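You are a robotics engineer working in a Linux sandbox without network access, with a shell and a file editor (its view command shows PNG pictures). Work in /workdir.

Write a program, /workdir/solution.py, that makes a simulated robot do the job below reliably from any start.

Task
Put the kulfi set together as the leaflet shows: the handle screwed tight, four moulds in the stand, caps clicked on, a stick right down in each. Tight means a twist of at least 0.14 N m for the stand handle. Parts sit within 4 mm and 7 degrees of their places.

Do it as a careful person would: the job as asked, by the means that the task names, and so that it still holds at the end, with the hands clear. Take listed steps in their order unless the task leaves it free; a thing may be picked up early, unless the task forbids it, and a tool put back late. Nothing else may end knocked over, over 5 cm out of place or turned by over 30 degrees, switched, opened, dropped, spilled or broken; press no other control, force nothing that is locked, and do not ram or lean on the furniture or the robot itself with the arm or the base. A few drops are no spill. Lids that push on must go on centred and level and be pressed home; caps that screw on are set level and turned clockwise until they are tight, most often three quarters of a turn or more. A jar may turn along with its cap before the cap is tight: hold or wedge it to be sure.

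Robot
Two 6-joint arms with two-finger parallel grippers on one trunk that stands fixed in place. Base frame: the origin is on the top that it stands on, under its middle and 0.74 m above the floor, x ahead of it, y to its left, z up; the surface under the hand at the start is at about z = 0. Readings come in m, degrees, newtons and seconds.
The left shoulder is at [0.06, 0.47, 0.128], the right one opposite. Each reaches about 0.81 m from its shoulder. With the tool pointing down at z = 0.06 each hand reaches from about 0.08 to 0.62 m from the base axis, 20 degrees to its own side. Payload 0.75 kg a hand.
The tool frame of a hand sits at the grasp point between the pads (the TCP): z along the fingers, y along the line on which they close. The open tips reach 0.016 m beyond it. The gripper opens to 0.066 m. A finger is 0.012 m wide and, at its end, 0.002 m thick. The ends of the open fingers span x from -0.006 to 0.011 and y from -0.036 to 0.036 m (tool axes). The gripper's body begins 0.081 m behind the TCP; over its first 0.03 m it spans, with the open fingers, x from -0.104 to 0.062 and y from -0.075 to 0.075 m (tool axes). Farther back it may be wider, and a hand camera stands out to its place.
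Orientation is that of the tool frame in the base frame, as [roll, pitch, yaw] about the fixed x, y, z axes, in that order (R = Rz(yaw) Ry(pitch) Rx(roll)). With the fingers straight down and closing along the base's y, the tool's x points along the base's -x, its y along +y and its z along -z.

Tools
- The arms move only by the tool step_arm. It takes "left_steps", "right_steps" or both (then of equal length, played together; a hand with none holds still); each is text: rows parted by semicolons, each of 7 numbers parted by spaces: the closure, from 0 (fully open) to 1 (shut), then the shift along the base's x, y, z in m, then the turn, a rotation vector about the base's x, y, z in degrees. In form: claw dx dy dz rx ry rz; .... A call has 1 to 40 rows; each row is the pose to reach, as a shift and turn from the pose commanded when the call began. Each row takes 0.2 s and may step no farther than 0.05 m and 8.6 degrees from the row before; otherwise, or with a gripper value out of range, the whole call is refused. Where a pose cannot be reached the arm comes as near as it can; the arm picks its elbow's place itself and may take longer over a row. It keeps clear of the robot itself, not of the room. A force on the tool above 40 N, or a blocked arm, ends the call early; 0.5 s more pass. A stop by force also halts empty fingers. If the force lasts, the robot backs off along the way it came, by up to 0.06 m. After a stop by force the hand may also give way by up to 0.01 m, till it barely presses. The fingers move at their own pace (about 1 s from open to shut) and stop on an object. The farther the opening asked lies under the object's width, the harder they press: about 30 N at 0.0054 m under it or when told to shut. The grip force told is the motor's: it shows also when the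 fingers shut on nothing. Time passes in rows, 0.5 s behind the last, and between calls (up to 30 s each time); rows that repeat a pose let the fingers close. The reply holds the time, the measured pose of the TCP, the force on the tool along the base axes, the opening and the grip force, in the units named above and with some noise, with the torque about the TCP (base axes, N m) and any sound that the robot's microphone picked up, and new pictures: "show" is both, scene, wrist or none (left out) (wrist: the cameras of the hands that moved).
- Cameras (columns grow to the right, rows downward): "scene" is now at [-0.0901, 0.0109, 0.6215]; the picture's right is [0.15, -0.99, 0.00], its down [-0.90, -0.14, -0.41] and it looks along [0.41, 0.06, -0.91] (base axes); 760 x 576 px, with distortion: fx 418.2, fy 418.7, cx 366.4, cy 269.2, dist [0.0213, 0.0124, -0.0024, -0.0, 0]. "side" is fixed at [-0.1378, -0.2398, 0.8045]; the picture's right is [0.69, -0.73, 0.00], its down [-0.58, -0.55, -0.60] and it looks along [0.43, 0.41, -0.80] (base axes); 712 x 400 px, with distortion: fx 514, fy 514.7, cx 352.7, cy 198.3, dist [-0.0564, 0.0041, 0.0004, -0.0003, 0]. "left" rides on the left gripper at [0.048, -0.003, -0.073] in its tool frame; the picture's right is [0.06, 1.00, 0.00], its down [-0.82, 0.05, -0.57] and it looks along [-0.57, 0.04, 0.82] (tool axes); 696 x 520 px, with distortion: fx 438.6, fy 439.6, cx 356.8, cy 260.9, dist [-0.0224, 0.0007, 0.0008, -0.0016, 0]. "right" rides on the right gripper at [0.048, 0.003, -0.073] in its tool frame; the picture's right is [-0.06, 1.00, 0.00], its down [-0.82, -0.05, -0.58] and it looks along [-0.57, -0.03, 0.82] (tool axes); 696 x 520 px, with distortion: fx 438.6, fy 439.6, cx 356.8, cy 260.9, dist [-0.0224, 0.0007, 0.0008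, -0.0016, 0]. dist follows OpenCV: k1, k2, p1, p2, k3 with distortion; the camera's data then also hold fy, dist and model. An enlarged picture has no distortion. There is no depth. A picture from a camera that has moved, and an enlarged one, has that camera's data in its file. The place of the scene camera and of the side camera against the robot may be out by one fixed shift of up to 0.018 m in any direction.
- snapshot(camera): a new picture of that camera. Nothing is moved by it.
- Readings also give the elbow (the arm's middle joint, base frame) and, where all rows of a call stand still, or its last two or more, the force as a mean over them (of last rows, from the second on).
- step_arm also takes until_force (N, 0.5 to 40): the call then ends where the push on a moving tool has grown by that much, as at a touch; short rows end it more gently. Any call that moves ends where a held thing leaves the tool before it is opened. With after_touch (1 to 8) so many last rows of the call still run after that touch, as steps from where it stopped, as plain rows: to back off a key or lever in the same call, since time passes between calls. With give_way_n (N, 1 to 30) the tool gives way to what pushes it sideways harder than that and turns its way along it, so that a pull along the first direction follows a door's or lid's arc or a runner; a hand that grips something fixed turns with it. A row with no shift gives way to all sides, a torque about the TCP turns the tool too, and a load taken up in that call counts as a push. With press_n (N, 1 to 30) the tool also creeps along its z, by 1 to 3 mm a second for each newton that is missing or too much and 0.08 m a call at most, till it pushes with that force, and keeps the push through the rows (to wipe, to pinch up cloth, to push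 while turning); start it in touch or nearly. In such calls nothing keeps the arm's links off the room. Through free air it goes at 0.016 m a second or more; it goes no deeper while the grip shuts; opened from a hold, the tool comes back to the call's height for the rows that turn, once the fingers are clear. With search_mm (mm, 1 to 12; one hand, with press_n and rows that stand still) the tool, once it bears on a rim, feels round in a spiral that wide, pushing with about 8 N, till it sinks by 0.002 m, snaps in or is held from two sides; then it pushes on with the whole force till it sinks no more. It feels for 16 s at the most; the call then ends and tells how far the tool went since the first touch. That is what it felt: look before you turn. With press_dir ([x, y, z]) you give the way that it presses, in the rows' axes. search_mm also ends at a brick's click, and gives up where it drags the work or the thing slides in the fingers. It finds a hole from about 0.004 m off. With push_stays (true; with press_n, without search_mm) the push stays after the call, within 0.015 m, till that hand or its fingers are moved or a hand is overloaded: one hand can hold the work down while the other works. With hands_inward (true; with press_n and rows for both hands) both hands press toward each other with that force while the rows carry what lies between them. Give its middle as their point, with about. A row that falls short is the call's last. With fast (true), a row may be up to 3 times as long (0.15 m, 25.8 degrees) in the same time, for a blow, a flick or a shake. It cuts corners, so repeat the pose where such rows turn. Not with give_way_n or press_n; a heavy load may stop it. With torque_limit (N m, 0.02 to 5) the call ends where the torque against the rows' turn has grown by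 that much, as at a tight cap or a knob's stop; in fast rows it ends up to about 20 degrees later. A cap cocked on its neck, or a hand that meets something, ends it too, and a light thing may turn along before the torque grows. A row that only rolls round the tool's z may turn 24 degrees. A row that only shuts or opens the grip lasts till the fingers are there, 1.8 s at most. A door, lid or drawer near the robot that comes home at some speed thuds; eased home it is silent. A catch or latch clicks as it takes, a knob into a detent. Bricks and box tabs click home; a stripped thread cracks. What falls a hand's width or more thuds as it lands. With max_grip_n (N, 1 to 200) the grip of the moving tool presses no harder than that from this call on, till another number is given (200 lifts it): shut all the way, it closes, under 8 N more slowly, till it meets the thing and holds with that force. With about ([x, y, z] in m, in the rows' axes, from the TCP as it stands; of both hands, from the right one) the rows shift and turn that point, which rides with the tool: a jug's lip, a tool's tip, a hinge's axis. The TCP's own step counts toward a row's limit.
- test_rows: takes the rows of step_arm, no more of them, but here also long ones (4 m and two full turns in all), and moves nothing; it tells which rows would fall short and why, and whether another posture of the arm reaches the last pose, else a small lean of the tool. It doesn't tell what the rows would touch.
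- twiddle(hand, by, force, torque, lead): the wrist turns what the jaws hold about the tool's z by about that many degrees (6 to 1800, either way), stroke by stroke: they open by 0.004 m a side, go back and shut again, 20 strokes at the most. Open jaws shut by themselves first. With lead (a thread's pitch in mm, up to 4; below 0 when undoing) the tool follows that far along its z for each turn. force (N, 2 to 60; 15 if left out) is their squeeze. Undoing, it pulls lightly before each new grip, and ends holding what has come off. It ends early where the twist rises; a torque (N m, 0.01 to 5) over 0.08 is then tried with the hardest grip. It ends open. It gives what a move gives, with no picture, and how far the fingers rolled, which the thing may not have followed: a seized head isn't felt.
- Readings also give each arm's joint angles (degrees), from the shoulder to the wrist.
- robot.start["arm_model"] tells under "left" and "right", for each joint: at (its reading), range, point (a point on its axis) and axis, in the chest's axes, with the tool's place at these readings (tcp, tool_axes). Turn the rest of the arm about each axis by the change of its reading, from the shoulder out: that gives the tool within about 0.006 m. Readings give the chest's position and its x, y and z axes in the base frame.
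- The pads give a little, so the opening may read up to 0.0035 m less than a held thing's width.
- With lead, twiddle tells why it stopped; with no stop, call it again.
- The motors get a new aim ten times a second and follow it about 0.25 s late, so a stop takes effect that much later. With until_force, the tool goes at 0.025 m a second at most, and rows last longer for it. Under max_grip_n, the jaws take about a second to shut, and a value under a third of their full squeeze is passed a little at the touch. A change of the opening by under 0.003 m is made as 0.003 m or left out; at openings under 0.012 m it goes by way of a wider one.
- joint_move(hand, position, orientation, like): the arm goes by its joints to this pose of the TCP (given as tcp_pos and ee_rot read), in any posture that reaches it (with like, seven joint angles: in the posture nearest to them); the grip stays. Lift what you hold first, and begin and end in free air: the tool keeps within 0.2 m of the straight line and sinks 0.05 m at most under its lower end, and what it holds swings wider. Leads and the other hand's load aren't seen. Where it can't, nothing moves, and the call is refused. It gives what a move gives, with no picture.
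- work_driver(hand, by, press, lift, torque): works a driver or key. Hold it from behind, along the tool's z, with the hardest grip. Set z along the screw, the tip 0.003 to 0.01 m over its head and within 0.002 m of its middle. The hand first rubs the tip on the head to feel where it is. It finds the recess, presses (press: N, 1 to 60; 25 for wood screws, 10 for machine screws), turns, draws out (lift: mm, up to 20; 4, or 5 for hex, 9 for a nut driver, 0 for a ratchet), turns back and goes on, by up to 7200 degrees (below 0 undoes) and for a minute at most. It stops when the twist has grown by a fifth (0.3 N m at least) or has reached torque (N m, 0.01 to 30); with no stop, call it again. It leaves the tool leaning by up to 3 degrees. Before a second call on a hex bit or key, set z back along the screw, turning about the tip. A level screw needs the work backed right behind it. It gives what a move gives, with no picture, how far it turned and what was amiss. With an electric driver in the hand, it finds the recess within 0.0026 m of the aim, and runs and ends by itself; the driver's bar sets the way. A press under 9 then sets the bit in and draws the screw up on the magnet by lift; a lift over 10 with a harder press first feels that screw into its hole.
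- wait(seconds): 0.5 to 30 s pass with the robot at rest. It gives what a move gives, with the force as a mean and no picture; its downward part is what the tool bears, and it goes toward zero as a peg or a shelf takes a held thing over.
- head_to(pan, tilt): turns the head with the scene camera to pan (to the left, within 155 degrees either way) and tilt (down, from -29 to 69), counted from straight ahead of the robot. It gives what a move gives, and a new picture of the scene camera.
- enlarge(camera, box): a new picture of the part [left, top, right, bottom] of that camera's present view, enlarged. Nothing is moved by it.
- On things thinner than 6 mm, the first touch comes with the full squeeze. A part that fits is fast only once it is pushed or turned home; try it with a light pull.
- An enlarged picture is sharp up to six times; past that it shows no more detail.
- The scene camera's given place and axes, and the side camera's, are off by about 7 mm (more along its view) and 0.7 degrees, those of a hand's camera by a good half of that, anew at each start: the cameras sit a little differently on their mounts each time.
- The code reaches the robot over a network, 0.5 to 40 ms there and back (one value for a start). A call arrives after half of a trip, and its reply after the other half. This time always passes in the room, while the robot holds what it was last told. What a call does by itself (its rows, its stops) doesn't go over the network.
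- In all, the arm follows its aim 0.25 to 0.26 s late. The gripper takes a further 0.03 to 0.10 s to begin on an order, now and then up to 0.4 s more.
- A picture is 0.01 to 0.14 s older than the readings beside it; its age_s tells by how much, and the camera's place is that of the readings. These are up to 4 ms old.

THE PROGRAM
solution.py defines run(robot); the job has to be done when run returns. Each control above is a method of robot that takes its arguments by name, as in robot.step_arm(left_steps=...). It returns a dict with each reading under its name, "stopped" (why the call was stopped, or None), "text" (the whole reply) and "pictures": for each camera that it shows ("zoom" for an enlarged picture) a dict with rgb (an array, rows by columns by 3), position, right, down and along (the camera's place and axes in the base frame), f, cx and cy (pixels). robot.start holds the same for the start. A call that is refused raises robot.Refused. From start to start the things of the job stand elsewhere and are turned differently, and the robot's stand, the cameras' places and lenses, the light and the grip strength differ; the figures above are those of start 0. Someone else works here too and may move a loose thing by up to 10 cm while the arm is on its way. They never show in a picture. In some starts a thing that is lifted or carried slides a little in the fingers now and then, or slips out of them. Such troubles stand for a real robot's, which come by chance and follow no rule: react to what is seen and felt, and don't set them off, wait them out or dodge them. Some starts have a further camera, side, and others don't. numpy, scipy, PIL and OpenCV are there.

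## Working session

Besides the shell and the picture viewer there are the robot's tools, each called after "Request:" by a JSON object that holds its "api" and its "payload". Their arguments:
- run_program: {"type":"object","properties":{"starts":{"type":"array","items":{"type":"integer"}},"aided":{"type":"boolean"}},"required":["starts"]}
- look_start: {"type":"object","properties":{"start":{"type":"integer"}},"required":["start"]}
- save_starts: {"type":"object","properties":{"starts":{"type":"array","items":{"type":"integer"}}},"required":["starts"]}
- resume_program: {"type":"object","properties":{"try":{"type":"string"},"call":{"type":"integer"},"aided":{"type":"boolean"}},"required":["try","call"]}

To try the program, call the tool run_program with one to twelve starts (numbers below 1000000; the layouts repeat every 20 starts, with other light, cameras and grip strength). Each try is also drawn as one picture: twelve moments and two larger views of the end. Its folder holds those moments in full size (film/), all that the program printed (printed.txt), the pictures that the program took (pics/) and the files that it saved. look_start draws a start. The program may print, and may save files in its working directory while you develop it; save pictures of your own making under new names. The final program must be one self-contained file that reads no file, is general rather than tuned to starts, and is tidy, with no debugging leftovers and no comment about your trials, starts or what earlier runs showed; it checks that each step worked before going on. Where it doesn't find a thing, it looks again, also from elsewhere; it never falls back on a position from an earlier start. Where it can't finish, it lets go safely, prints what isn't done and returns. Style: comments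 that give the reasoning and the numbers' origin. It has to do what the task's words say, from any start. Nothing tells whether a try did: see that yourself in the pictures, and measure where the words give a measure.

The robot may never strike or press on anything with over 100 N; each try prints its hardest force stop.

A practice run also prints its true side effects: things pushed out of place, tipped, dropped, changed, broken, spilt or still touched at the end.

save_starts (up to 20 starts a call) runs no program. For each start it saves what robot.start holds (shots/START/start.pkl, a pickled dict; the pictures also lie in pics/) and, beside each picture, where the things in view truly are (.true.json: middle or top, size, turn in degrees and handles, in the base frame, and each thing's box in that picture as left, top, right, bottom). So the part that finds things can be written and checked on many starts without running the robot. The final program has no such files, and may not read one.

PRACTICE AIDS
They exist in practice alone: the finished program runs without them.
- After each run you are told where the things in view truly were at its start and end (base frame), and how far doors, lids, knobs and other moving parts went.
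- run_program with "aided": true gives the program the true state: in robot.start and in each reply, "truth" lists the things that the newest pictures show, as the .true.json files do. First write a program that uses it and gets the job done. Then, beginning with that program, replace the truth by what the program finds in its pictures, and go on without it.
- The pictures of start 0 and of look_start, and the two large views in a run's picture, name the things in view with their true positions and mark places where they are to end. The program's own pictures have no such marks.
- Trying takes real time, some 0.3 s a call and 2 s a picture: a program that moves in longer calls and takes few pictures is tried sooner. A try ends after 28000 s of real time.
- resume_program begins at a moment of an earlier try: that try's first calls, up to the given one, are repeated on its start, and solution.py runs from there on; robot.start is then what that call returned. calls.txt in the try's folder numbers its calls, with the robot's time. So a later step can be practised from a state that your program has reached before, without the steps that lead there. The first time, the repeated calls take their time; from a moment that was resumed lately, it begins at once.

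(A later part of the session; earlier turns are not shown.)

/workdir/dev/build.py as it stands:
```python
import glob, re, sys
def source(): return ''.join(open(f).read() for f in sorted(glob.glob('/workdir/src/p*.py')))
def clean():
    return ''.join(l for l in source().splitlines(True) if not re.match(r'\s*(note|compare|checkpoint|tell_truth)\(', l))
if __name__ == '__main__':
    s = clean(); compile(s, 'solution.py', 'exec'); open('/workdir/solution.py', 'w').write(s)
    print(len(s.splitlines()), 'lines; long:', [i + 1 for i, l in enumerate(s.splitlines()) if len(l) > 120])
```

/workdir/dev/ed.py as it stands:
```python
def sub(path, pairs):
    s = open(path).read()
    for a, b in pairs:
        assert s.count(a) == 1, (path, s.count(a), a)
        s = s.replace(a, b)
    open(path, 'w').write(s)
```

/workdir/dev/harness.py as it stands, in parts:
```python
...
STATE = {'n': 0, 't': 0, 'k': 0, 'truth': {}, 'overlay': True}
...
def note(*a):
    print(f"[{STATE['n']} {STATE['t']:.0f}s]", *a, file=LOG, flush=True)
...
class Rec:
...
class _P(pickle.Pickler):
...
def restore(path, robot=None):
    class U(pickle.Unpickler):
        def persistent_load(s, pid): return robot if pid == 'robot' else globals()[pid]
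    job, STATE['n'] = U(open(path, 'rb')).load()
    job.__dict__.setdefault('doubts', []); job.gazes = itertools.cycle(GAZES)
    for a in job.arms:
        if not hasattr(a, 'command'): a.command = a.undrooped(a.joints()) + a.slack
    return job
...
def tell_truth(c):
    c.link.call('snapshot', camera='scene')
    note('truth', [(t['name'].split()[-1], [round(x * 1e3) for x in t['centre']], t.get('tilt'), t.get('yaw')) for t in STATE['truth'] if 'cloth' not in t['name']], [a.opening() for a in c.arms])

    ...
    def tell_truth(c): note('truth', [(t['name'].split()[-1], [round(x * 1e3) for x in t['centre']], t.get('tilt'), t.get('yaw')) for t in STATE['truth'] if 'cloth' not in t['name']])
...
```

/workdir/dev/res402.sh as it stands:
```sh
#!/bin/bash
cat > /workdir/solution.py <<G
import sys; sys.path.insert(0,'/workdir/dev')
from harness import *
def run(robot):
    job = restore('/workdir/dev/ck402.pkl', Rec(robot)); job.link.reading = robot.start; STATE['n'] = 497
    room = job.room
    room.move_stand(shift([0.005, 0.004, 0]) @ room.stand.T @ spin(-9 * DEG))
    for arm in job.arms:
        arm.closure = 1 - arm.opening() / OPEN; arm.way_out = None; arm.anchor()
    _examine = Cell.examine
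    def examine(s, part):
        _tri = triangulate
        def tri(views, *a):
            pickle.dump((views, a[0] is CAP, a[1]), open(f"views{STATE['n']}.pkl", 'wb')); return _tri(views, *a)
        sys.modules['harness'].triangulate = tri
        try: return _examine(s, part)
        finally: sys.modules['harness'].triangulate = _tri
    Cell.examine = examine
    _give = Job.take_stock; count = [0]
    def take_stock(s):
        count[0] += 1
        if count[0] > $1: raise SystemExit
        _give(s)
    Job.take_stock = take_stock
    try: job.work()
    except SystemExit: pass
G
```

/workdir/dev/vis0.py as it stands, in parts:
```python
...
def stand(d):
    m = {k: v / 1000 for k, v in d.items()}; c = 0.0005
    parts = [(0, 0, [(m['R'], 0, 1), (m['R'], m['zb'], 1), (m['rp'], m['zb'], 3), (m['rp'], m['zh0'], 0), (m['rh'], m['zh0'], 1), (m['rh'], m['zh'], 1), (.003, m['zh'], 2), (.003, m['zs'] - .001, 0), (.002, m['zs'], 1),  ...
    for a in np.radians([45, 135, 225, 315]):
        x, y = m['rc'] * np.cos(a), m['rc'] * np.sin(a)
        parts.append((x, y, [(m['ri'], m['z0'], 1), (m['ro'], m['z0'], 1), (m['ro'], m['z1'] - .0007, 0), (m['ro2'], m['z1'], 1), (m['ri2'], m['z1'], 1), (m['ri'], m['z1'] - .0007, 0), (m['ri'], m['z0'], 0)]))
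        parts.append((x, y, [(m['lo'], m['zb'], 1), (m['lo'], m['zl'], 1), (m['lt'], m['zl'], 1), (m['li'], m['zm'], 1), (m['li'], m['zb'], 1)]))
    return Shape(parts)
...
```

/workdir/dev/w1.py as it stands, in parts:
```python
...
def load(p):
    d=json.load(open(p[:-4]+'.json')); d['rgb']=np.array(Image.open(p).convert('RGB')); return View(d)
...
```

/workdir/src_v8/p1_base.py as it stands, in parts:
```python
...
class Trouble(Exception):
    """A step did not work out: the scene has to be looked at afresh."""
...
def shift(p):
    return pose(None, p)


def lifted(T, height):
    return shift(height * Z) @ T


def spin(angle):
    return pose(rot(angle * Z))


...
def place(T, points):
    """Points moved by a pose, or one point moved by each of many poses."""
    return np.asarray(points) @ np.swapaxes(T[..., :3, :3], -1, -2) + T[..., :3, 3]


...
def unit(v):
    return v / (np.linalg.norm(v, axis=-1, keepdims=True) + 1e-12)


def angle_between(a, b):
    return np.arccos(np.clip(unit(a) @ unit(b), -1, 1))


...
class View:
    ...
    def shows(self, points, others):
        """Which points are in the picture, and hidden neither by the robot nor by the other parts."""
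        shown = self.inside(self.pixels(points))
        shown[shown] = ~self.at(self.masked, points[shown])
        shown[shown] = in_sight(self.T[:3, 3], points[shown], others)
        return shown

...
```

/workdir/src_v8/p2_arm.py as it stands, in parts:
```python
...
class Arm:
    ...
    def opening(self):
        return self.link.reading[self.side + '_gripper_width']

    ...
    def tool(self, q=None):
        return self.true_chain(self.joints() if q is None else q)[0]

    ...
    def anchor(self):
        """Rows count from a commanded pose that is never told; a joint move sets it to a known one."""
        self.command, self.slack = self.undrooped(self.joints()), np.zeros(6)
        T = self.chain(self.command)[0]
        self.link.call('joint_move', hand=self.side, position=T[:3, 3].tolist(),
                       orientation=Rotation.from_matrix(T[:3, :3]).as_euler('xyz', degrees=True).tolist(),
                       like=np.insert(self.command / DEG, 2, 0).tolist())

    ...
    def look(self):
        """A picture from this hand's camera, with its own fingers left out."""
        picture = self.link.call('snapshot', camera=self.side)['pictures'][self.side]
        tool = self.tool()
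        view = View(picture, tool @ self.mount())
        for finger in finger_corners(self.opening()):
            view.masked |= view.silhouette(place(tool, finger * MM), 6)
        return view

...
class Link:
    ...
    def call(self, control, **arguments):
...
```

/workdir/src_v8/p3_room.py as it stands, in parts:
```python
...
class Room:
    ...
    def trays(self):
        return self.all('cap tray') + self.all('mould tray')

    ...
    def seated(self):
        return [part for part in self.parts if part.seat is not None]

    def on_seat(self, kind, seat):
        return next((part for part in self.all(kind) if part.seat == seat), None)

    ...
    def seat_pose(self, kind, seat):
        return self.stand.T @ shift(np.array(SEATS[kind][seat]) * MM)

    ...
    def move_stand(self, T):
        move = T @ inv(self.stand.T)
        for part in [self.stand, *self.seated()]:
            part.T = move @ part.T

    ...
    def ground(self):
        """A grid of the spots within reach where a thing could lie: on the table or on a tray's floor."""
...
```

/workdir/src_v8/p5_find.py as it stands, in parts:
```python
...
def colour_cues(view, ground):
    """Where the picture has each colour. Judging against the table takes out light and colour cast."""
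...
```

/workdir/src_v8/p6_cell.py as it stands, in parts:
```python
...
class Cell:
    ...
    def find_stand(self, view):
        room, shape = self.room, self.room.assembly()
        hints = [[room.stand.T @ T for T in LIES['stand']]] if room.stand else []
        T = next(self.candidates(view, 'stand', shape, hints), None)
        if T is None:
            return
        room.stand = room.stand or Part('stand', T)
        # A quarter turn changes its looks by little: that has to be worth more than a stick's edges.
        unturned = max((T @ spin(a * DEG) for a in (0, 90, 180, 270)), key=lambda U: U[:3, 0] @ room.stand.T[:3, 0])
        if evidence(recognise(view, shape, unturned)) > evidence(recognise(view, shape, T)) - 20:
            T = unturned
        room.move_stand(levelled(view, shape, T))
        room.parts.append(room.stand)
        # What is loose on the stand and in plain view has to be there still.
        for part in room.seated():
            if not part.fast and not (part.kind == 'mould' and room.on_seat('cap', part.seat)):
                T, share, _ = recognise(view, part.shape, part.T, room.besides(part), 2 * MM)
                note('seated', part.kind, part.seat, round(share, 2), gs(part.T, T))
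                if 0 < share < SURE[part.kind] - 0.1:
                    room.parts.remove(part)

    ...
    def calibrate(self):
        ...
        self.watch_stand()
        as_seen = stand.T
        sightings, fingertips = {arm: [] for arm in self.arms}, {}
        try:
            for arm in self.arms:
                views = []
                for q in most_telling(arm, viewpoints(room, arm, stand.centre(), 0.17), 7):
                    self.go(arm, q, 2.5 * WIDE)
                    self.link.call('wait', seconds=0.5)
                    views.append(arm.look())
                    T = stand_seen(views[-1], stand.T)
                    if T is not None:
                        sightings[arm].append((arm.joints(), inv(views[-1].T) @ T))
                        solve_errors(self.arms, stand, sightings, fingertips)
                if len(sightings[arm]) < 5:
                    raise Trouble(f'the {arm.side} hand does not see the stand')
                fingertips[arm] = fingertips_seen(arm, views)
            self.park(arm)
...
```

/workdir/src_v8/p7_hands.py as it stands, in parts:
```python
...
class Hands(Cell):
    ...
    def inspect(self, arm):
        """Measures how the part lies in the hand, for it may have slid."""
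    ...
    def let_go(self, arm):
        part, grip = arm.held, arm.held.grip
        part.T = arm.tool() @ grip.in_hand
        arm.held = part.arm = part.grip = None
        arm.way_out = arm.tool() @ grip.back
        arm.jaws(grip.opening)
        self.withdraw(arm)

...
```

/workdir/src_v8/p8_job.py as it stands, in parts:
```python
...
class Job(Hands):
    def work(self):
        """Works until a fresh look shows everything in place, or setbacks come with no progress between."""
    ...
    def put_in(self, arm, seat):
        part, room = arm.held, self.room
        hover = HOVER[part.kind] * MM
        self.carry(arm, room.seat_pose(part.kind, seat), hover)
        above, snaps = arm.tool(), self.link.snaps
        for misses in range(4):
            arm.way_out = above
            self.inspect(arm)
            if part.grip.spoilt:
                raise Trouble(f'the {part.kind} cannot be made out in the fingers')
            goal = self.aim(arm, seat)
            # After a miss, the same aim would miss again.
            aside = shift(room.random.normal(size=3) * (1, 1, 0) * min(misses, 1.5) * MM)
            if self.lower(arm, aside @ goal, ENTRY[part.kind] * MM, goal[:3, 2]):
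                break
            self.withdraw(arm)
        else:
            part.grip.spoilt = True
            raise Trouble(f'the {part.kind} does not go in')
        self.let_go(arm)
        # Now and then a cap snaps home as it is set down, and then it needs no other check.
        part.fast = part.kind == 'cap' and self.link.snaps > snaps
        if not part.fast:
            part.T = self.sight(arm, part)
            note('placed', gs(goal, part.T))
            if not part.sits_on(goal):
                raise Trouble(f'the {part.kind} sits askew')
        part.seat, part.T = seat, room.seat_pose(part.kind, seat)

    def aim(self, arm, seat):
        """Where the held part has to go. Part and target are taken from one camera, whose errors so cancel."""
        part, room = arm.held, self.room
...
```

View /workdir/m.png

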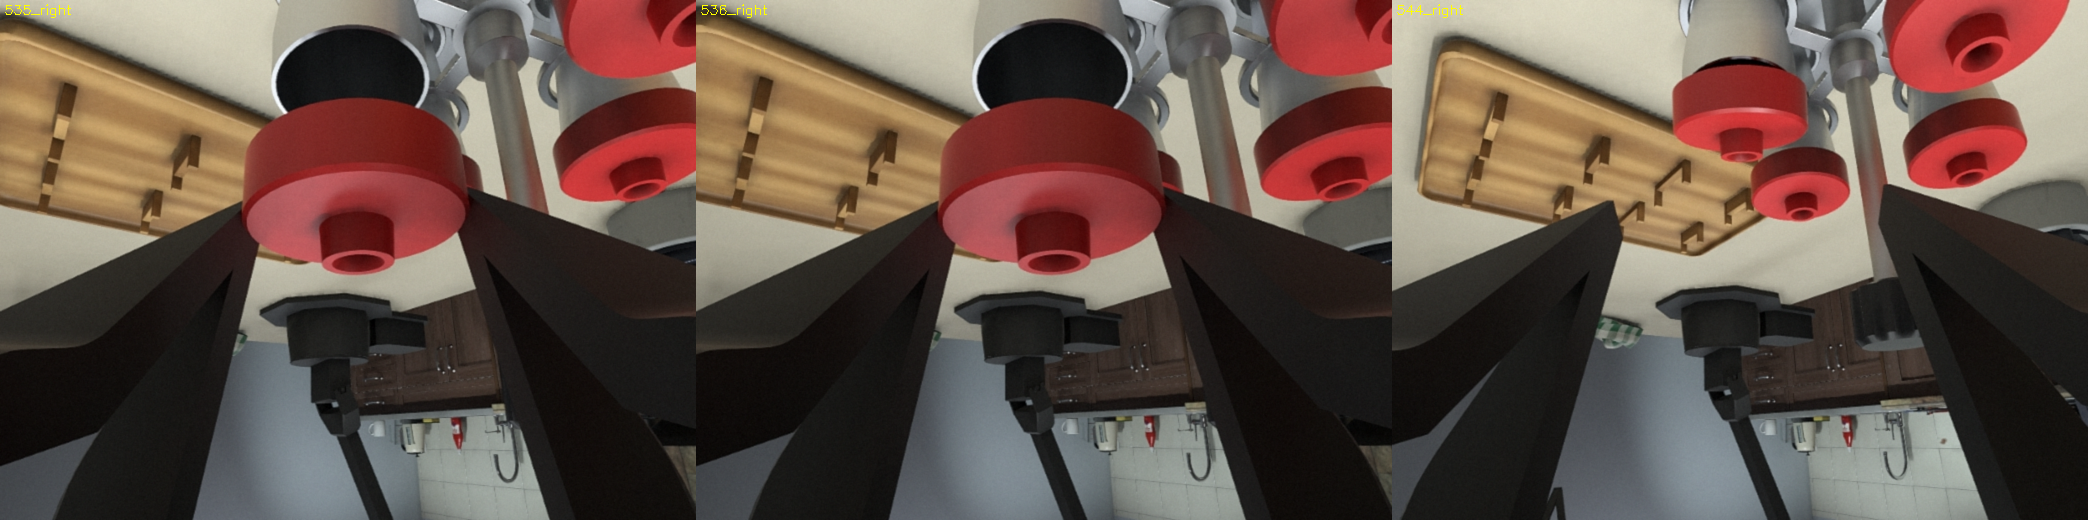

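```bash
cd /workdir && cat runs/037_start402/pics/535_right.json | head -c 1200; echo; cat runs/037_start402/pics/536_right.json | head -c 1200; echo; cat > /tmp/mv.py <<'E'
import pickle,glob,numpy as np
np.set_printoptions(precision=2,suppress=True)
out=[]
for f in glob.glob('runs/*/all.pkl'):
    R=[]
    with open(f,'rb') as h:
        try:
            while True: R.append(pickle.load(h))
        except Exception: pass
    for i in range(len(R)-3):
        if R[i][0]=='step_arm' and R[i+1][0]=='snapshot' and R[i+1][1]['camera'] in('left','right'):
            s=R[i+1][1]['camera']; k=s+'_tcp_pos'
            if k not in R[i+1][2]: continue
            a,b=np.array(R[i][2][k]),np.array(R[i+1][2][k])
            c=np.array(R[i+2][2][k]) if R[i+2][0]=='snapshot' and k in R[i+2][2] else None
            out.append((np.linalg.norm(a-b)*1e3, R[i+1][2]['time_s']-R[i][2]['time_s'], None if c is None else np.linalg.norm(c-b)*1e3, None if c is None else R[i+2][2]['time_s']-R[i+1][2]['time_s']))
print(len(out), list(R[-1][2].keys()))
A=np.array([o[:2] for o in out]); print(np.percentile(A,[50,90,99,100],axis=0))
B=np.array([o[2:] for o in out if o[2] is not None]); print(len(B),np.percentile(B,[50,90,99,100],axis=0))
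E
python3 /tmp/mv.py
```

```text
{"position": [0.4594, -0.1044, 0.1758], "right": [-0.7929, -0.6084, 0.0355], "down": [-0.1667, 0.2726, 0.9475], "along": [-0.5862, 0.7454, -0.3175], "f": 438.6, "cx": 356.8, "cy": 260.9, "fy": 439.6, "dist": [-0.0224, 0.0007, 0.0008, -0.0016, 0], "model": "radial", "age_s": 0.101}
{"position": [0.4596, -0.1039, 0.1758], "right": [-0.7918, -0.6099, 0.0339], "down": [-0.1673, 0.2701, 0.9482], "along": [-0.5875, 0.7451, -0.3159], "f": 438.6, "cx": 356.8, "cy": 260.9, "fy": 439.6, "dist": [-0.0224, 0.0007, 0.0008, -0.0016, 0], "model": "radial", "age_s": 0.078}
0 ['stopped', 'text', '2.80 times; it has an f, cx and cy of its own', 'truth']Traceback (most recent call last):
  File "/tmp/mv.py", line 18, in <module>
    A=np.array([o[:2] for o in out]); print(np.percentile(A,[50,90,99,100],axis=0))
                                            ~~~~~~~~~~~~~^^^^^^^^^^^^^^^^^^^^^^^^^
    return _quantile_unchecked(
        a, q, axis, out, overwrite_input, method, keepdims, weights)
    return _ureduce(a,
                    func=_quantile_ureduce_func,
    ...<5 lines>...
                    overwrite_input=overwrite_input,
                    method=method)
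    r = func(a, **kwargs)
    result = _quantile(arr,
                       quantiles=q,
    ...<2 lines>...
                       out=out,
                       weights=wgt)
    slices_having_nans = np.isnan(arr[-1, ...])
                                  ~~~^^^^^^^^^
IndexError: index -1 is out of bounds for axis 0 with size 0
```

```bash
cd /workdir && cat > /tmp/e.py <<'E'
import sys; sys.path.insert(0,'/workdir/dev')
from ed import sub
sub('src/p2_arm.py', [('''        """A picture from this hand's camera, with its own fingers left out."""
''','''        """A picture from this hand's camera, with its own fingers left out."""
        self.link.call('wait', seconds=0.5)     # pictures lag behind the readings, so the arm has to be at rest
''')])
sub('src/p6_cell.py', [('''                    self.link.call('wait', seconds=0.5)
''',''),
('''        # What is loose on the stand and in plain view has to be there still.
        for part in room.seated():
            if not part.fast and not (part.kind == 'mould' and room.on_seat('cap', part.seat)):
''','''        # What is loose on the stand has to be there still. A mould can't be judged under a cap, even
        # under a cocked one that is not yet known; some two thirds of a cap's place show red.
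        red = colour_cues(view, room.ground())['red']
        for part in room.seated():
            above = place(lifted(part.T, 78 * MM), CAP.skin)
            capped = part.kind == 'mould' and view.at(red, above[view.shows(above, ())]).sum() > len(above) / 3
            if not part.fast and not capped:
''')])
sub('src/p8_job.py', [('''        self.let_go(arm)
        # Now and then a cap snaps home as it is set down, and then it needs no other check.
        part.fast = part.kind == 'cap' and self.link.snaps > snaps
        if not part.fast:
''','''        # Now and then a cap snaps home as it is set down, and then it needs no other check.
        if part.kind == 'cap' and self.link.snaps == snaps:
            # With one side caught on the mould's rim it sinks nearly as far, but tips in the fingers.
            self.inspect(arm)
            note('cap tilt', round(angle_between(part.T[:3, 2], goal[:3, 2]) / DEG, 1))
            if angle_between(part.T[:3, 2], goal[:3, 2]) > 7 * DEG:
                raise Trouble('the cap has caught on the rim')
        self.let_go(arm)
        part.fast = part.kind == 'cap' and self.link.snaps > snaps
        if not part.fast:
''')])
E
python3 /tmp/e.py && cat > /tmp/v3.py <<'E'
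import sys,os,glob; os.chdir('/tmp'); sys.path.insert(0,'/workdir/dev')
from harness import *
STATE['overlay']=False
seen=set()
for f in sorted(glob.glob('/workdir/runs/*/ck_*.pkl')):
    run=f.split('/')[3]
    if os.path.getsize(f)<1e6: continue
    job=restore(f); room=job.room; v=job.overview
    if v is None or not room.stand: continue
    key=(run,float(v.rgb[::50,::50].sum()))
    if key in seen: continue
    seen.add(key)
    if not room.trays(): continue
    red=colour_cues(v,room.ground())['red']
    out=[]
    for s in range(4):
        above=place(room.seat_pose('cap',s),CAP.skin)
        out.append((round(v.at(red,above[v.shows(above,())]).sum()/len(above),2), 'C' if room.on_seat('cap',s) else 'm' if room.on_seat('mould',s) else '-'))
    print(run,f.split('/')[-1],[f'{a:.2f}{b}' for a,b in out],flush=True)
E
ls runs/*/ck_*.pkl | wc -l; timeout 300 python3 /tmp/v3.py | tail -70
```

```text
274
036_start283 ck_537.pkl ['0.77C', '0.73C', '0.23C', '0.67C']
036_start283 ck_590.pkl ['0.77C', '0.67C', '0.21C', '0.67C']
036_start283 ck_698.pkl ['0.71C', '0.69C', '0.21C', '0.60C']
036_start285 ck_110.pkl ['0.00-', '0.00-', '0.00-', '0.00-']
036_start285 ck_236.pkl ['0.00-', '0.00-', '0.00-', '0.00-']
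036_start285 ck_259.pkl ['0.00-', '0.00-', '0.00-', '0.00-']
036_start285 ck_306.pkl ['0.00m', '0.00-', '0.00-', '0.00m']
036_start285 ck_333.pkl ['0.00m', '0.00-', '0.00m', '0.00m']
036_start285 ck_367.pkl ['0.00m', '0.00m', '0.00m', '0.00m']
036_start285 ck_516.pkl ['0.71C', '0.67C', '0.50C', '0.75C']
036_start285 ck_641.pkl ['0.67C', '0.58C', '0.44C', '0.71C']
036_start291 ck_1003.pkl ['0.71C', '0.44C', '0.60C', '0.71C']
036_start291 ck_204.pkl ['0.00-', '0.00-', '0.00-', '0.00-']
036_start291 ck_213.pkl ['0.00-', '0.00-', '0.00-', '0.00-']
036_start291 ck_342.pkl ['0.00m', '0.00m', '0.00m', '0.00m']
036_start291 ck_490.pkl ['0.71C', '0.44C', '0.71C', '0.69C']
036_start291 ck_516.pkl ['0.71C', '0.42C', '0.71C', '0.69C']
036_start291 ck_548.pkl ['0.71C', '0.46C', '0.71C', '0.69C']
036_start291 ck_587.pkl ['0.71C', '0.44C', '0.71C', '0.69C']
036_start291 ck_631.pkl ['0.71C', '0.44C', '0.69C', '0.79C']
036_start291 ck_678.pkl ['0.71C', '0.44C', '0.69C', '0.79C']
036_start291 ck_754.pkl ['0.73C', '0.42C', '0.71C', '0.69C']
036_start291 ck_849.pkl ['0.73C', '0.42C', '0.60C', '0.71C']
036_start291 ck_866.pkl ['0.71C', '0.42C', '0.60C', '0.71C']
036_start291 ck_883.pkl ['0.71C', '0.42C', '0.60C', '0.71C']
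036_start291 ck_900.pkl ['0.69C', '0.44C', '0.60C', '0.71C']
036_start291 ck_917.pkl ['0.71C', '0.44C', '0.60C', '0.71C']
036_start291 ck_934.pkl ['0.71C', '0.42C', '0.60C', '0.71C']
036_start291 ck_952.pkl ['0.73C', '0.42C', '0.60C', '0.71C']
036_start291 ck_969.pkl ['0.71C', '0.44C', '0.60C', '0.73C']
036_start291 ck_986.pkl ['0.69C', '0.44C', '0.62C', '0.71C']
036_start295 ck_111.pkl ['0.00-', '0.00-', '0.00-', '0.00-']
036_start295 ck_228.pkl ['0.00-', '0.00-', '0.00-', '0.00-']
036_start295 ck_358.pkl ['0.00m', '0.00m', '0.00m', '0.00m']
036_start295 ck_509.pkl ['0.67C', '0.58C', '0.71C', '0.71C']
036_start295 ck_533.pkl ['0.67C', '0.58C', '0.71C', '0.71C']
036_start295 ck_610.pkl ['0.58C', '0.58C', '0.69C', '0.69C']
036_start295 ck_627.pkl ['0.58C', '0.58C', '0.69C', '0.71C']
036_start295 ck_645.pkl ['0.58C', '0.58C', '0.69C', '0.71C']
036_start295 ck_662.pkl ['0.58C', '0.58C', '0.69C', '0.71C']
036_start295 ck_679.pkl ['0.58C', '0.58C', '0.69C', '0.71C']
036_start295 ck_697.pkl ['0.58C', '0.58C', '0.69C', '0.71C']
036_start295 ck_714.pkl ['0.58C', '0.58C', '0.67C', '0.71C']
036_start295 ck_732.pkl ['0.58C', '0.58C', '0.69C', '0.71C']
036_start295 ck_749.pkl ['0.58C', '0.58C', '0.69C', '0.71C']
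036_start295 ck_767.pkl ['0.58C', '0.58C', '0.69C', '0.71C']
036_start299 ck_109.pkl ['0.00-', '0.00-', '0.00-', '0.00-']
036_start299 ck_243.pkl ['0.00-', '0.00-', '0.00-', '0.00-']
036_start299 ck_367.pkl ['0.00m', '0.00m', '0.00m', '0.00m']
036_start299 ck_524.pkl ['0.79C', '0.77C', '0.71C', '0.58C']
036_start299 ck_548.pkl ['0.79C', '0.77C', '0.73C', '0.58C']
036_start299 ck_579.pkl ['0.79C', '0.77C', '0.73C', '0.60C']
036_start299 ck_618.pkl ['0.79C', '0.77C', '0.69C', '0.58C']
036_start299 ck_743.pkl ['0.75C', '0.73C', '0.62C', '0.58C']
036_start299 ck_795.pkl ['0.77C', '0.73C', '0.60C', '0.54C']
038_start402 ck_102.pkl ['0.00-', '0.00-', '0.00-', '0.00-']
038_start402 ck_224.pkl ['0.00-', '0.00-', '0.00-', '0.00-']
038_start402 ck_367.pkl ['0.00m', '0.00m', '0.00m', '0.00m']
038_start402 ck_528.pkl ['0.60C', '0.69C', '0.71C', '0.67C']
038_start402 ck_566.pkl ['0.60C', '0.71C', '0.71C', '0.65C']
038_start402 ck_661.pkl ['0.60C', '0.71C', '0.67C', '0.67C']
038_start422 ck_214.pkl ['0.00-', '0.00-', '0.00-', '0.00-']
038_start422 ck_222.pkl ['0.00-', '0.00-', '0.00-', '0.00-']
038_start422 ck_378.pkl ['0.00m', '0.00m', '0.00m', '0.00m']
038_start422 ck_530.pkl ['0.67C', '0.79C', '0.71C', '0.31C']
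038_start422 ck_657.pkl ['0.62C', '0.71C', '0.69C', '0.29C']
039_start402 ck_506.pkl ['0.60-', '0.65C', '0.77C', '0.73C']
039_start402 ck_523.pkl ['0.58-', '0.65C', '0.77C', '0.75C']
039_start402 ck_590.pkl ['0.58-', '0.65C', '0.77C', '0.73C']
039_start402 ck_616.pkl ['0.60-', '0.67C', '0.77C', '0.73C']
```

```bash
cd /workdir && cat > /tmp/e.py <<'E'
import sys; sys.path.insert(0,'/workdir/dev')
from ed import sub
sub('src/p6_cell.py', [('''        # What is loose on the stand has to be there still. A mould can't be judged under a cap, even
        # under a cocked one that is not yet known; some two thirds of a cap's place show red.
        red = colour_cues(view, room.ground())['red']
        for part in room.seated():
            above = place(lifted(part.T, 78 * MM), CAP.skin)
            capped = part.kind == 'mould' and view.at(red, above[view.shows(above, ())]).sum() > len(above) / 3
            if not part.fast and not capped:
''','''        red = colour_cues(view, room.ground())['red']

        def capped(seat):
            """A cocked cap counts too. Even behind the knob, a fifth of a cap's place shows red."""
            points = place(room.seat_pose('cap', seat), CAP.skin)
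            return room.on_seat('cap', seat) or view.at(red, points[view.shows(points, ())]).sum() > len(points) / 10

        # What is loose on the stand and in plain view has to be there still.
        for part in room.seated():
            if not part.fast and not (part.kind == 'mould' and capped(part.seat)):
''')])
E
python3 /tmp/e.py && dev/res402.sh 12
```

```text
(no output)
```

Request:
{"api": "resume_program", "payload": {"try": "037_start402", "call": 497, "aided": true}}

```text
start 402: the program ran to its end; ended at 1157 s after 222 calls; force stops 0; side effects: none; picture: runs/040_start402/film.png
truly, at the start (base frame, m): kulfi stand middle [0.355, -0.046, 0.032], turned -87.0 degrees; kulfi mould middle [0.296, 0.225, 0.03], turned -90.0 degrees; kulfi stick middle [0.265, -0.33, 0.072], turned -90.0 degrees; kulfi mould middle [0.296, 0.145, 0.03], turned -90.0 degrees; kulfi stick middle [0.309, -0.332, 0.072], turned -90.0 degrees; kulfi mould middle [0.424, 0.225, 0.03], turned -90.0 degrees; kulfi stick middle [0.353, -0.33, 0.072], turned -90.0 degrees; kulfi mould middle [0.424, 0.145, 0.03], turned -90.0 degrees; kulfi stick middle [0.4, -0.33, 0.072], turned -90.0 degrees; mould cap middle [0.267, -0.195, 0.015], turned -90.0 degrees; mould cap middle [0.329, -0.25, 0.015], turned -90.0 degrees; mould cap middle [0.391, -0.195, 0.015], turned -90.0 degrees; mould cap middle [0.453, -0.25, 0.015], turned -90.0 degrees; stand handle middle [0.458, -0.33, 0.065], turned -90.0 degrees; mould tray middle [0.36, 0.185, 0.013], turned -90.0 degrees; cap tray middle [0.36, -0.265, 0.018], turned -90.0 degrees
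truly, at the end (base frame, m): kulfi stand middle [0.355, -0.051, 0.032], turned -119.0 degrees; kulfi mould middle [0.341, -0.001, 0.048], turned 165.0 degrees; kulfi stick middle [0.404, -0.037, 0.076], turned -90.0 degrees; kulfi mould middle [0.404, -0.037, 0.048], turned 161.0 degrees; kulfi stick middle [0.341, -0.001, 0.076], turned -169.0 degrees; kulfi mould middle [0.305, -0.065, 0.048], turned -120.0 degrees; kulfi stick middle [0.306, -0.065, 0.076], turned -170.0 degrees; kulfi mould middle [0.368, -0.1, 0.048], turned -46.0 degrees; kulfi stick middle [0.369, -0.101, 0.076], turned -75.0 degrees; mould cap middle [0.305, -0.065, 0.093], turned 130.0 degrees; mould cap middle [0.404, -0.037, 0.093], turned 102.0 degrees; mould cap middle [0.368, -0.1, 0.093], turned -109.0 degrees; mould cap middle [0.341, -0.001, 0.093], turned -60.0 degrees; stand handle middle [0.355, -0.051, 0.115], turned -169.0 degrees; roti cloth middle [0.206, 0.681, 0.013], its own corners [[0.13, 0.686, 0.001], [0.206, 0.728, 0.001], [0.332, 0.732, 0.001], [0.219, 0.63, 0.001]], 30% lying open; cap tray middle [0.358, -0.265, 0.018], turned -90.0 degrees
```

```bash
cd /workdir; cat runs/040_start402/printed.txt; grep -v "ranked\|truth\|seek\|checkpoint" runs/040_start402/log.txt | cut -c1-160 | head -50
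```

```text
[514 853s] examined cap 0.81 (404.9,-33.1,87.7) z(-13.0,17.3,0.93) (404.7,-32.7,86.4) z(-11.3,13.9,0.95) [ 0.4025 -0.03    0.0968]
[515 853s] PLAN cap 3.0 (404.7,-32.7,86.4) z(-11.3,13.9,0.95) left 50 0
[521 874s] sight cap 0.77 [ 0.3  0.  -0. ]mm [-1.6 -0.8 -1.7]deg
[524 877s] sight cap 0.8 [-0.  -0.1  0. ]mm [-0.1 -0.1 -0.1]deg
[528 882s] gripped cap 0.0465 [ 0.5 -0.9  0.9]mm [-0.3  0.1 -0. ]deg
[531 885s] in hand cap 0.81 [ 0.2  0.1 -0.1]mm [ 0.2  0.1 -0.2]deg 0.0465
[534 888s] in hand cap 0.8 [0.1 0.2 0.1]mm [ 0.   0.2 -0. ]deg 0.0465
[536 889s] sight mould 0.79 [ 0.8  1.9 -1.1]mm [ 0.7  0.  -0. ]deg
[538 892s] down 3 [-0.1  1.  -1.4]mm [-0.  0. -0.]deg
[540 894s] landed [0.8 1.4 2.8]mm [ 0.4 -0.3 -0. ]deg
[542 895s] in hand cap 0.82 [-0.4 -0.1  0.2]mm [-0.1 -1.6  0.1]deg 0.0465
[542 895s] cap tilt 1.1
[546 900s] sight cap 0.8 [-0.2 -0.6 -1.6]mm [-0.1 -0.2  0. ]deg
[546 900s] placed [0.5 0.6 1.6]mm [  -0.9    0.3 -100. ]deg
[550 905s] sight cap 0.79 [1.3 1.7 0.6]mm [-0.3  0.1 -0. ]deg
[553 907s] sight cap 0.79 [-0.3 -0.1 -0.1]mm [-0.  -0.1 -0. ]deg
[557 912s] press 12 [1.2 1.2 0.4]mm [-0.  -0.1  0.4]deg None [] [-2.2, 2.3, 9.4]
[558 913s] press 16 [0.6 1.7 0.3]mm [ 0.1 -0.6  0.1]deg None [] [6.9, -6.1, 14.5]
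[559 914s] press 20 [0.1 2.2 0.1]mm [ 0.3 -0.5  0. ]deg None [] [-2.0, 1.3, 15.6]
[560 916s] press 24 [-0.6  1.7 -0.8]mm [ 0.7 -0.7 -0.1]deg None ['heard: snap'] [-0.1, -1.8, 18.2]
[571 925s] PLAN stick 0.4 (402.3,-330.4,3.4) z(-0.4,0.1,1.00) right 45 3
[575 945s] sight stick 0.81 [-1.1  2.3 -0.8]mm [0.2 0.6 0. ]deg
[578 948s] sight stick 0.81 [0.3 1.4 0.2]mm [-0.1  0.   0. ]deg
[583 954s] gripped stick 0.0036 [-0.2  1.5 -0.6]mm [-0.4 -0.   0.3]deg
[586 957s] in hand stick 0.83 [ 0.7 -1.3 -1.6]mm [ 0.4  0.7 -0.4]deg 0.0036
[589 962s] in hand stick 0.84 [ 0.8 -0.5 -1. ]mm [ 0.1  0.4 -0.1]deg 0.0036
[590 962s] cap by head 0.76 [ 0.  -0.8  0. ]mm [-0.  -0.5  0. ]deg
[590 962s] stick by head 0.82 [0.3 1.  0.3]mm [ 1.6  0.1 -0. ]deg
[592 965s] down 87 [-0.3  1.   2.3]mm [ 0.2  0.2 -0.3]deg
[593 966s] down 73 [-0.3 -0.3 -0.9]mm [-0.1  0.1  0.3]deg
[594 968s] down 59 [0.8 0.1 0.8]mm [ 0.   0.2 -0.2]deg
[595 970s] down 45 [ 0.6 -0.3  0.8]mm [-0.2 -0.1  0. ]deg
[596 971s] down 31 [-1.6  1.7 -0.1]mm [ 0.2 -0.2 -0.1]deg
[597 973s] down 17 [-1.1 -1.2 -0.7]mm [-0.  -0.3  0.2]deg
[598 974s] down 3 [ 0.5 -0.4  0.8]mm [-0.1 -0.  -0.1]deg
[600 976s] landed [ 0.2 -1.3  0.5]mm [-0.7  0.   0.4]deg
[604 981s] sight stick 0.81 [-0.1 -0.5  0.1]mm [ 0.1 -0.2  0. ]deg
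[604 981s] placed [-0.  -3.3  0.6]mm [-0.6 -0.3 20.9]deg
[604 981s] PLAN stick 0.5 (353.5,-327.3,3.8) z(-0.7,-0.9,1.00) right 45 2
[608 993s] sight stick 0.81 [ 2.4 -0.  -0.4]mm [ 0.2 -0.8 -0.1]deg
[611 996s] sight stick 0.8 [-0.3  1.1  0.1]mm [ 0.3 -0.1  0.1]deg
[616 1002s] gripped stick 0.0036 [-0.2 -0.   0.5]mm [ 0.5  0.1 -0.6]deg
[619 1004s] in hand stick 0.83 [-0.7 -0.2  0.2]mm [ 0.1 -0.1 -0.1]deg 0.0036
[623 1018s] in hand stick 0.84 [ 2.4  0.8 -4.3]mm [-0.2  1.6  0.2]deg 0.0036
[624 1018s] cap by head 0.79 [-0.5 -1.   0. ]mm [-0.1 -0.2  0. ]deg
[624 1018s] stick by head 0.82 [-0.9  0.2 -0. ]mm [-0.2  0.5  0. ]deg
[626 1021s] down 87 [-0.6 -0.9  0.3]mm [-0.   0.1  0.2]deg
[627 1022s] down 73 [ 2.3  0.4 -0.5]mm [-0.  -0.4 -0.2]deg
[628 1024s] down 59 [-0.9 -0.2 -0.3]mm [-0.1  0.1  0.2]deg
[629 1026s] down 45 [-0.6 -0.3  0.2]mm [0.2 0.1 0.1]deg
```

```bash
cd /workdir && cat > solution.py <<'G'
import sys; sys.path.insert(0,'/workdir/dev')
from harness import *
def run(robot):
    job = restore('/workdir/dev/ck402.pkl', Rec(robot)); job.link.reading = robot.start; STATE['n'] = 497
    room = job.room
    room.move_stand(shift([0.005, 0.004, 0]) @ room.stand.T @ spin(-9 * DEG))
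    for arm in job.arms:
        arm.closure = 1 - arm.opening() / OPEN; arm.way_out = None; arm.anchor()
    offs = [(2.5, 0), (-2.5, 0), (0, 2.5), (-3.5, 0), (3.5, 0), (-2, -2)]; last = [None]
    _aim, _let_go, _click = Job.aim, Hands.let_go, Job.click
    def aim(s, arm, seat):
        goal = _aim(s, arm, seat); last[0] = None
        if arm.held.kind == 'cap' and offs:
            a, b = last[0] = offs.pop(0); y = unit(arm.tool()[:3, 1] * (1, 1, 0)); x = np.cross(y, Z)
            note('OFFSET', a, b, (a * x + b * y).round(1)); goal = shift((a * x + b * y) * MM) @ goal
        return goal
    def let_go(s, arm):
        if last[0] is not None and arm.held.kind == 'cap':
            tell_truth(s); last[0] = None; raise Trouble('drill: would have let go')
        _let_go(s, arm)
    def click(s, cap):
        _click(s, cap); tell_truth(s)
        if cap.fast: raise SystemExit
    Job.aim, Hands.let_go, Job.click = aim, let_go, click
    try: job.work()
    except SystemExit: pass
G
```

```text
(no output)
```

Request:
{"api": "resume_program", "payload": {"try": "037_start402", "call": 497, "aided": true}}

```text
start 402: the program ran to its end; ended at 1036 s after 169 calls; force stops 0; side effects: none; picture: runs/041_start402/film.png
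truly, at the start (base frame, m): kulfi stand middle [0.355, -0.046, 0.032], turned -87.0 degrees; kulfi mould middle [0.296, 0.225, 0.03], turned -90.0 degrees; kulfi stick middle [0.265, -0.33, 0.072], turned -90.0 degrees; kulfi mould middle [0.296, 0.145, 0.03], turned -90.0 degrees; kulfi stick middle [0.309, -0.332, 0.072], turned -90.0 degrees; kulfi mould middle [0.424, 0.225, 0.03], turned -90.0 degrees; kulfi stick middle [0.353, -0.33, 0.072], turned -90.0 degrees; kulfi mould middle [0.424, 0.145, 0.03], turned -90.0 degrees; kulfi stick middle [0.4, -0.33, 0.072], turned -90.0 degrees; mould cap middle [0.267, -0.195, 0.015], turned -90.0 degrees; mould cap middle [0.329, -0.25, 0.015], turned -90.0 degrees; mould cap middle [0.391, -0.195, 0.015], turned -90.0 degrees; mould cap middle [0.453, -0.25, 0.015], turned -90.0 degrees; stand handle middle [0.458, -0.33, 0.065], turned -90.0 degrees; mould tray middle [0.36, 0.185, 0.013], turned -90.0 degrees; cap tray middle [0.36, -0.265, 0.018], turned -90.0 degrees
truly, at the end (base frame, m): kulfi stand middle [0.355, -0.051, 0.032], turned -119.0 degrees; kulfi mould middle [0.341, -0.001, 0.048], turned 165.0 degrees; kulfi stick middle [0.265, -0.33, 0.072], turned -90.0 degrees; kulfi mould middle [0.403, -0.037, 0.048], turned 162.0 degrees; kulfi stick middle [0.309, -0.332, 0.072], turned -90.0 degrees; kulfi mould middle [0.305, -0.065, 0.048], turned -120.0 degrees; kulfi stick middle [0.353, -0.33, 0.072], turned -90.0 degrees; kulfi mould middle [0.368, -0.1, 0.048], turned -46.0 degrees; kulfi stick middle [0.4, -0.33, 0.072], turned -90.0 degrees; mould cap middle [0.305, -0.065, 0.093], turned 130.0 degrees; mould cap middle [0.403, -0.037, 0.093], turned 120.0 degrees; mould cap middle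 [0.368, -0.1, 0.093], turned -109.0 degrees; mould cap middle [0.341, -0.001, 0.093], turned -60.0 degrees; stand handle middle [0.355, -0.051, 0.115], turned -169.0 degrees; mould tray middle [0.36, 0.185, 0.013], turned -90.0 degrees; kulfi leaflet middle [0.614, -0.14, 0.133], turned -88.0 degrees
Looking again: drill: would have let go.
Looking again: the cap has caught on the rim.
```

```bash
cd /workdir && grep -v "ranked\|seek\|checkpoint\|vs truth" runs/041_start402/log.txt | sed -E "s/truth \[.*(\('mould', \[40[0-9][^)]*\)).*(\('cap', \[(39|40|41)[0-9][^)]*\)).*/truth \1 \2/" | cut -c1-160 | head -90
```

```text
[514 854s] examined cap 0.81 (404.9,-33.1,87.7) z(-13.0,17.3,0.93) (404.7,-32.9,86.7) z(-11.5,14.2,0.95) [ 0.4025 -0.0302  0.0972]
[515 854s] truth ('mould', [404, -36, 48], 0, 159.0) ('cap', [400, -30, 97], 20, 83.0)
[515 854s] PLAN cap 3.0 (404.7,-32.9,86.7) z(-11.5,14.2,0.95) left 50 0
[521 877s] sight cap 0.76 [ 0.5  0.2 -0.5]mm [-1.3 -0.6 -1.6]deg
[524 880s] sight cap 0.81 [-0.3 -0.1  0.1]mm [-0.1 -0.  -0.2]deg
[529 886s] gripped cap 0.0465 [ 1.9  1.3 -1.5]mm [-0.2  0.4  0.2]deg
[532 889s] in hand cap 0.82 [ 0.9 -0.1 -1.1]mm [ 0.4 -0.6 -0.5]deg 0.0465
[535 892s] in hand cap 0.8 [-0.   0.4  0.2]mm [-0.   0.2  0. ]deg 0.0465
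[537 893s] sight mould 0.79 [ 0.9  1.2 -1. ]mm [ 0.3 -0.1  0. ]deg
[537 893s] OFFSET 2.5 0 [-1.  -2.3  0. ]
[540 897s] down 3 [ 1.  -1.7  7.5]mm [-0.7 -0.3  0.3]deg
[542 899s] landed [-1.   0.3  7.2]mm [-0.2 -0.1 -0.3]deg
[545 902s] in hand cap 0.79 [ 0.3 -0.1 -1.5]mm [ 0.4  6.5 -0.6]deg 0.0465
[547 903s] sight mould 0.78 [ 0.9  1.1 -1. ]mm [ 0.2 -0.   0. ]deg
[547 903s] OFFSET -2.5 0 [1.  2.3 0. ]
[550 907s] down 3 [-0.1 -0.9  5.6]mm [-0.8  0.2  0. ]deg
[552 909s] landed [0.4 0.3 7. ]mm [ 0.  -0.6 -0.2]deg
[555 912s] in hand cap 0.8 [-2.6  0.2  0.5]mm [ 0.1 -9.6 -0.1]deg 0.0463
[557 913s] sight mould 0.78 [ 1.4  0.5 -0.7]mm [ 0.1 -0.1  0. ]deg
[557 913s] OFFSET 0 2.5 [ 2.3 -1.   0. ]
[560 917s] down 3 [-0.9 -0.5 -0.1]mm [-0.2 -0.1 -0.3]deg
[562 919s] landed [-0.2 -0.8  3.1]mm [ 0.1 -0.4 -0. ]deg
[564 920s] in hand cap 0.82 [ 0.9 -0.3  1.4]mm [-0.  -0.6  0.1]deg 0.0463
[564 920s] cap tilt 0.5
[565 920s] truth ('mould', [405, -37, 48], 0, 160.0) ('cap', [406, -37, 94], 0, 104.0)
[565 920s] TROUBLE drill: would have let go
[566 920s] truth ('mould', [405, -37, 48], 0, 160.0) ('cap', [406, -37, 94], 0, 104.0)
[576 930s] seated mould 0 0.0 [0. 0. 0.]mm [ 0. -0. -0.]deg
[577 930s] PLAN cap 1.6 (408.6,-35.9,82.6) z(-0.3,0.4,1.00) left 46 0
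[580 942s] in hand cap 0.8 [ 0.   0.4 -0.2]mm [-0.  -0.1 -0. ]deg 0.0463
[582 943s] sight mould 0.79 [ 1.9  1.4 -0.7]mm [ 0.5 -0.2  0. ]deg
[582 943s] OFFSET -3.5 0 [1.4 3.2 0. ]
[585 947s] down 3 [-1.5 -2.6  6.2]mm [-0.7 -0.2 -0.1]deg
[587 949s] landed [0.2 0.8 4.9]mm [ 0.3 -0.3 -0.2]deg
[589 950s] in hand cap 0.76 [-2.  -0.1  1.4]mm [ -1.7 -15.5   1.3]deg 0.0461
[589 950s] cap tilt 15.2
[589 950s] TROUBLE the cap has caught on the rim
[590 950s] truth ('mould', [405, -36, 48], 0, 162.0) ('cap', [407, -32, 98], 14, 108.0)
[600 961s] seated mould 0 0.0 [0. 0. 0.]mm [ 0. -0.  0.]deg
[601 961s] PLAN cap 2.1 (408.9,-33.9,86.6) z(3.9,14.0,0.97) left 31 0
[604 974s] in hand cap 0.8 [-0.7  0.9 -0.2]mm [-0.4  0.   0.2]deg 0.0461
[606 975s] sight mould 0.82 [ 1.3  0.6 -1. ]mm [-0.3  0.1  0. ]deg
[606 975s] OFFSET 3.5 0 [-0.8 -3.4  0. ]
[612 982s] down 3 [ 1.2 -1.8  5.3]mm [-0.6 -0.4 -0. ]deg
[614 984s] landed [0.8 0.5 7.6]mm [ 0.1 -0.6 -0.6]deg
[617 986s] in hand cap 0.73 [ 0.3 -0.7 -0.5]mm [-0.2  9.9  0.3]deg 0.0456
[619 987s] sight mould 0.82 [ 0.4  0.3 -0.8]mm [-0.3  0.1 -0. ]deg
[619 987s] OFFSET -2 -2 [-1.5  2.4  0. ]
[622 992s] down 3 [ 0.8 -2.5  8.1]mm [-1.4 -0.  -0.2]deg
[625 994s] in hand cap 0.81 [ 2.2 -0.2 -0.9]mm [ 1.4  2.2 -1.3]deg 0.0456
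[627 995s] sight mould 0.8 [ 0.2  0.4 -0.9]mm [-0.2  0.  -0. ]deg
[632 1001s] down 3 [ 1.2 -2.2  6.2]mm [-1.  -0.6 -0. ]deg
[634 1003s] landed [-1.5 -0.1  9.5]mm [-0.9 -0.1 -0.1]deg
[637 1006s] in hand cap 0.81 [ 0.1  0.  -0.6]mm [ 0.3  2.2 -0.3]deg 0.0456
[639 1007s] sight mould 0.8 [-0.4  0.3 -0.9]mm [-0.4  0.1 -0. ]deg
[642 1011s] down 3 [ 0.9 -1.8  6.7]mm [-0.8 -0.4  0.1]deg
[644 1013s] landed [0.6 1.9 2.3]mm [ 0.3 -0.1 -0. ]deg
[646 1014s] in hand cap 0.82 [-0.1 -0.2 -0. ]mm [ 0.2  1.  -0.2]deg 0.0456
[646 1014s] cap tilt 1.3
[650 1019s] sight cap 0.8 [ 0.7 -1.4 -1.1]mm [-1.3  0.3  0. ]deg
[650 1019s] placed [-0.2  0.   1.5]mm [ -0.1  -0.4 -90.4]deg
[654 1023s] sight cap 0.79 [-0.4  0.8  0.7]mm [-0.3  0.1 -0. ]deg
[657 1026s] sight cap 0.79 [-0.1 -0.  -0.3]mm [ 0.  0. -0.]deg
[660 1030s] press 12 [0.4 2.1 0.5]mm [ 0.4 -0.6 -0.2]deg None [] [5.1, -4.4, 10.8]
[661 1031s] press 16 [0.3 2.5 0.3]mm [ 0.5 -0.7 -0.2]deg None [] [2.8, -4.1, 13.5]
[662 1032s] press 20 [ 0.7  3.2 -0.2]mm [ 0.7 -0.9 -0.2]deg None [] [-0.6, -1.1, 15.2]
[663 1033s] press 24 [ 0.8  2.8 -0.7]mm [ 0.9 -0.9 -0.5]deg None ['heard: snap'] [-5.1, 1.8, 16.0]
[666 1036s] truth ('mould', [403, -37, 48], 0, 162.0) ('cap', [403, -37, 93], 0, 120.0)
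```

```bash
cd /workdir && python3 dev/build.py && cp solution.py solution_042.py && diff solution_037.py solution.py; python3 -m pyflakes solution.py 2>&1 | head; awk 'length>120' solution.py | wc -l; grep -n "note(\|checkpoint\|tell_truth\|STATE\|open(\|truth" solution.py; rm -rf runs/036_* runs/039_*; df -h . | tail -1
```

```text
2235 lines; long: []
856a857
>         self.link.call('wait', seconds=0.5)     # pictures lag behind the readings, so the arm has to be at rest
1512a1514,1520
>         red = colour_cues(view, room.ground())['red']
> 
>         def capped(seat):
>             """A cocked cap counts too. Even behind the knob, a fifth of a cap's place shows red."""
>             points = place(room.seat_pose('cap', seat), CAP.skin)
>             return room.on_seat('cap', seat) or view.at(red, points[view.shows(points, ())]).sum() > len(points) / 10
> 
1515c1523
<             if not part.fast and not (part.kind == 'mould' and room.on_seat('cap', part.seat)):
---
>             if not part.fast and not (part.kind == 'mould' and capped(part.seat)):
1627d1634
<                     self.link.call('wait', seconds=0.5)
2079d2085
<         self.let_go(arm)
2080a2087,2092
>         if part.kind == 'cap' and self.link.snaps == snaps:
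>             # With one side caught on the mould's rim it sinks nearly as far, but tips in the fingers.
>             self.inspect(arm)
>             if angle_between(part.T[:3, 2], goal[:3, 2]) > 7 * DEG:
>                 raise Trouble('the cap has caught on the rim')
>         self.let_go(arm)
python3.13: No module named pyflakes
0
/dev/vda        252G  4.5G   77G   6% /
```

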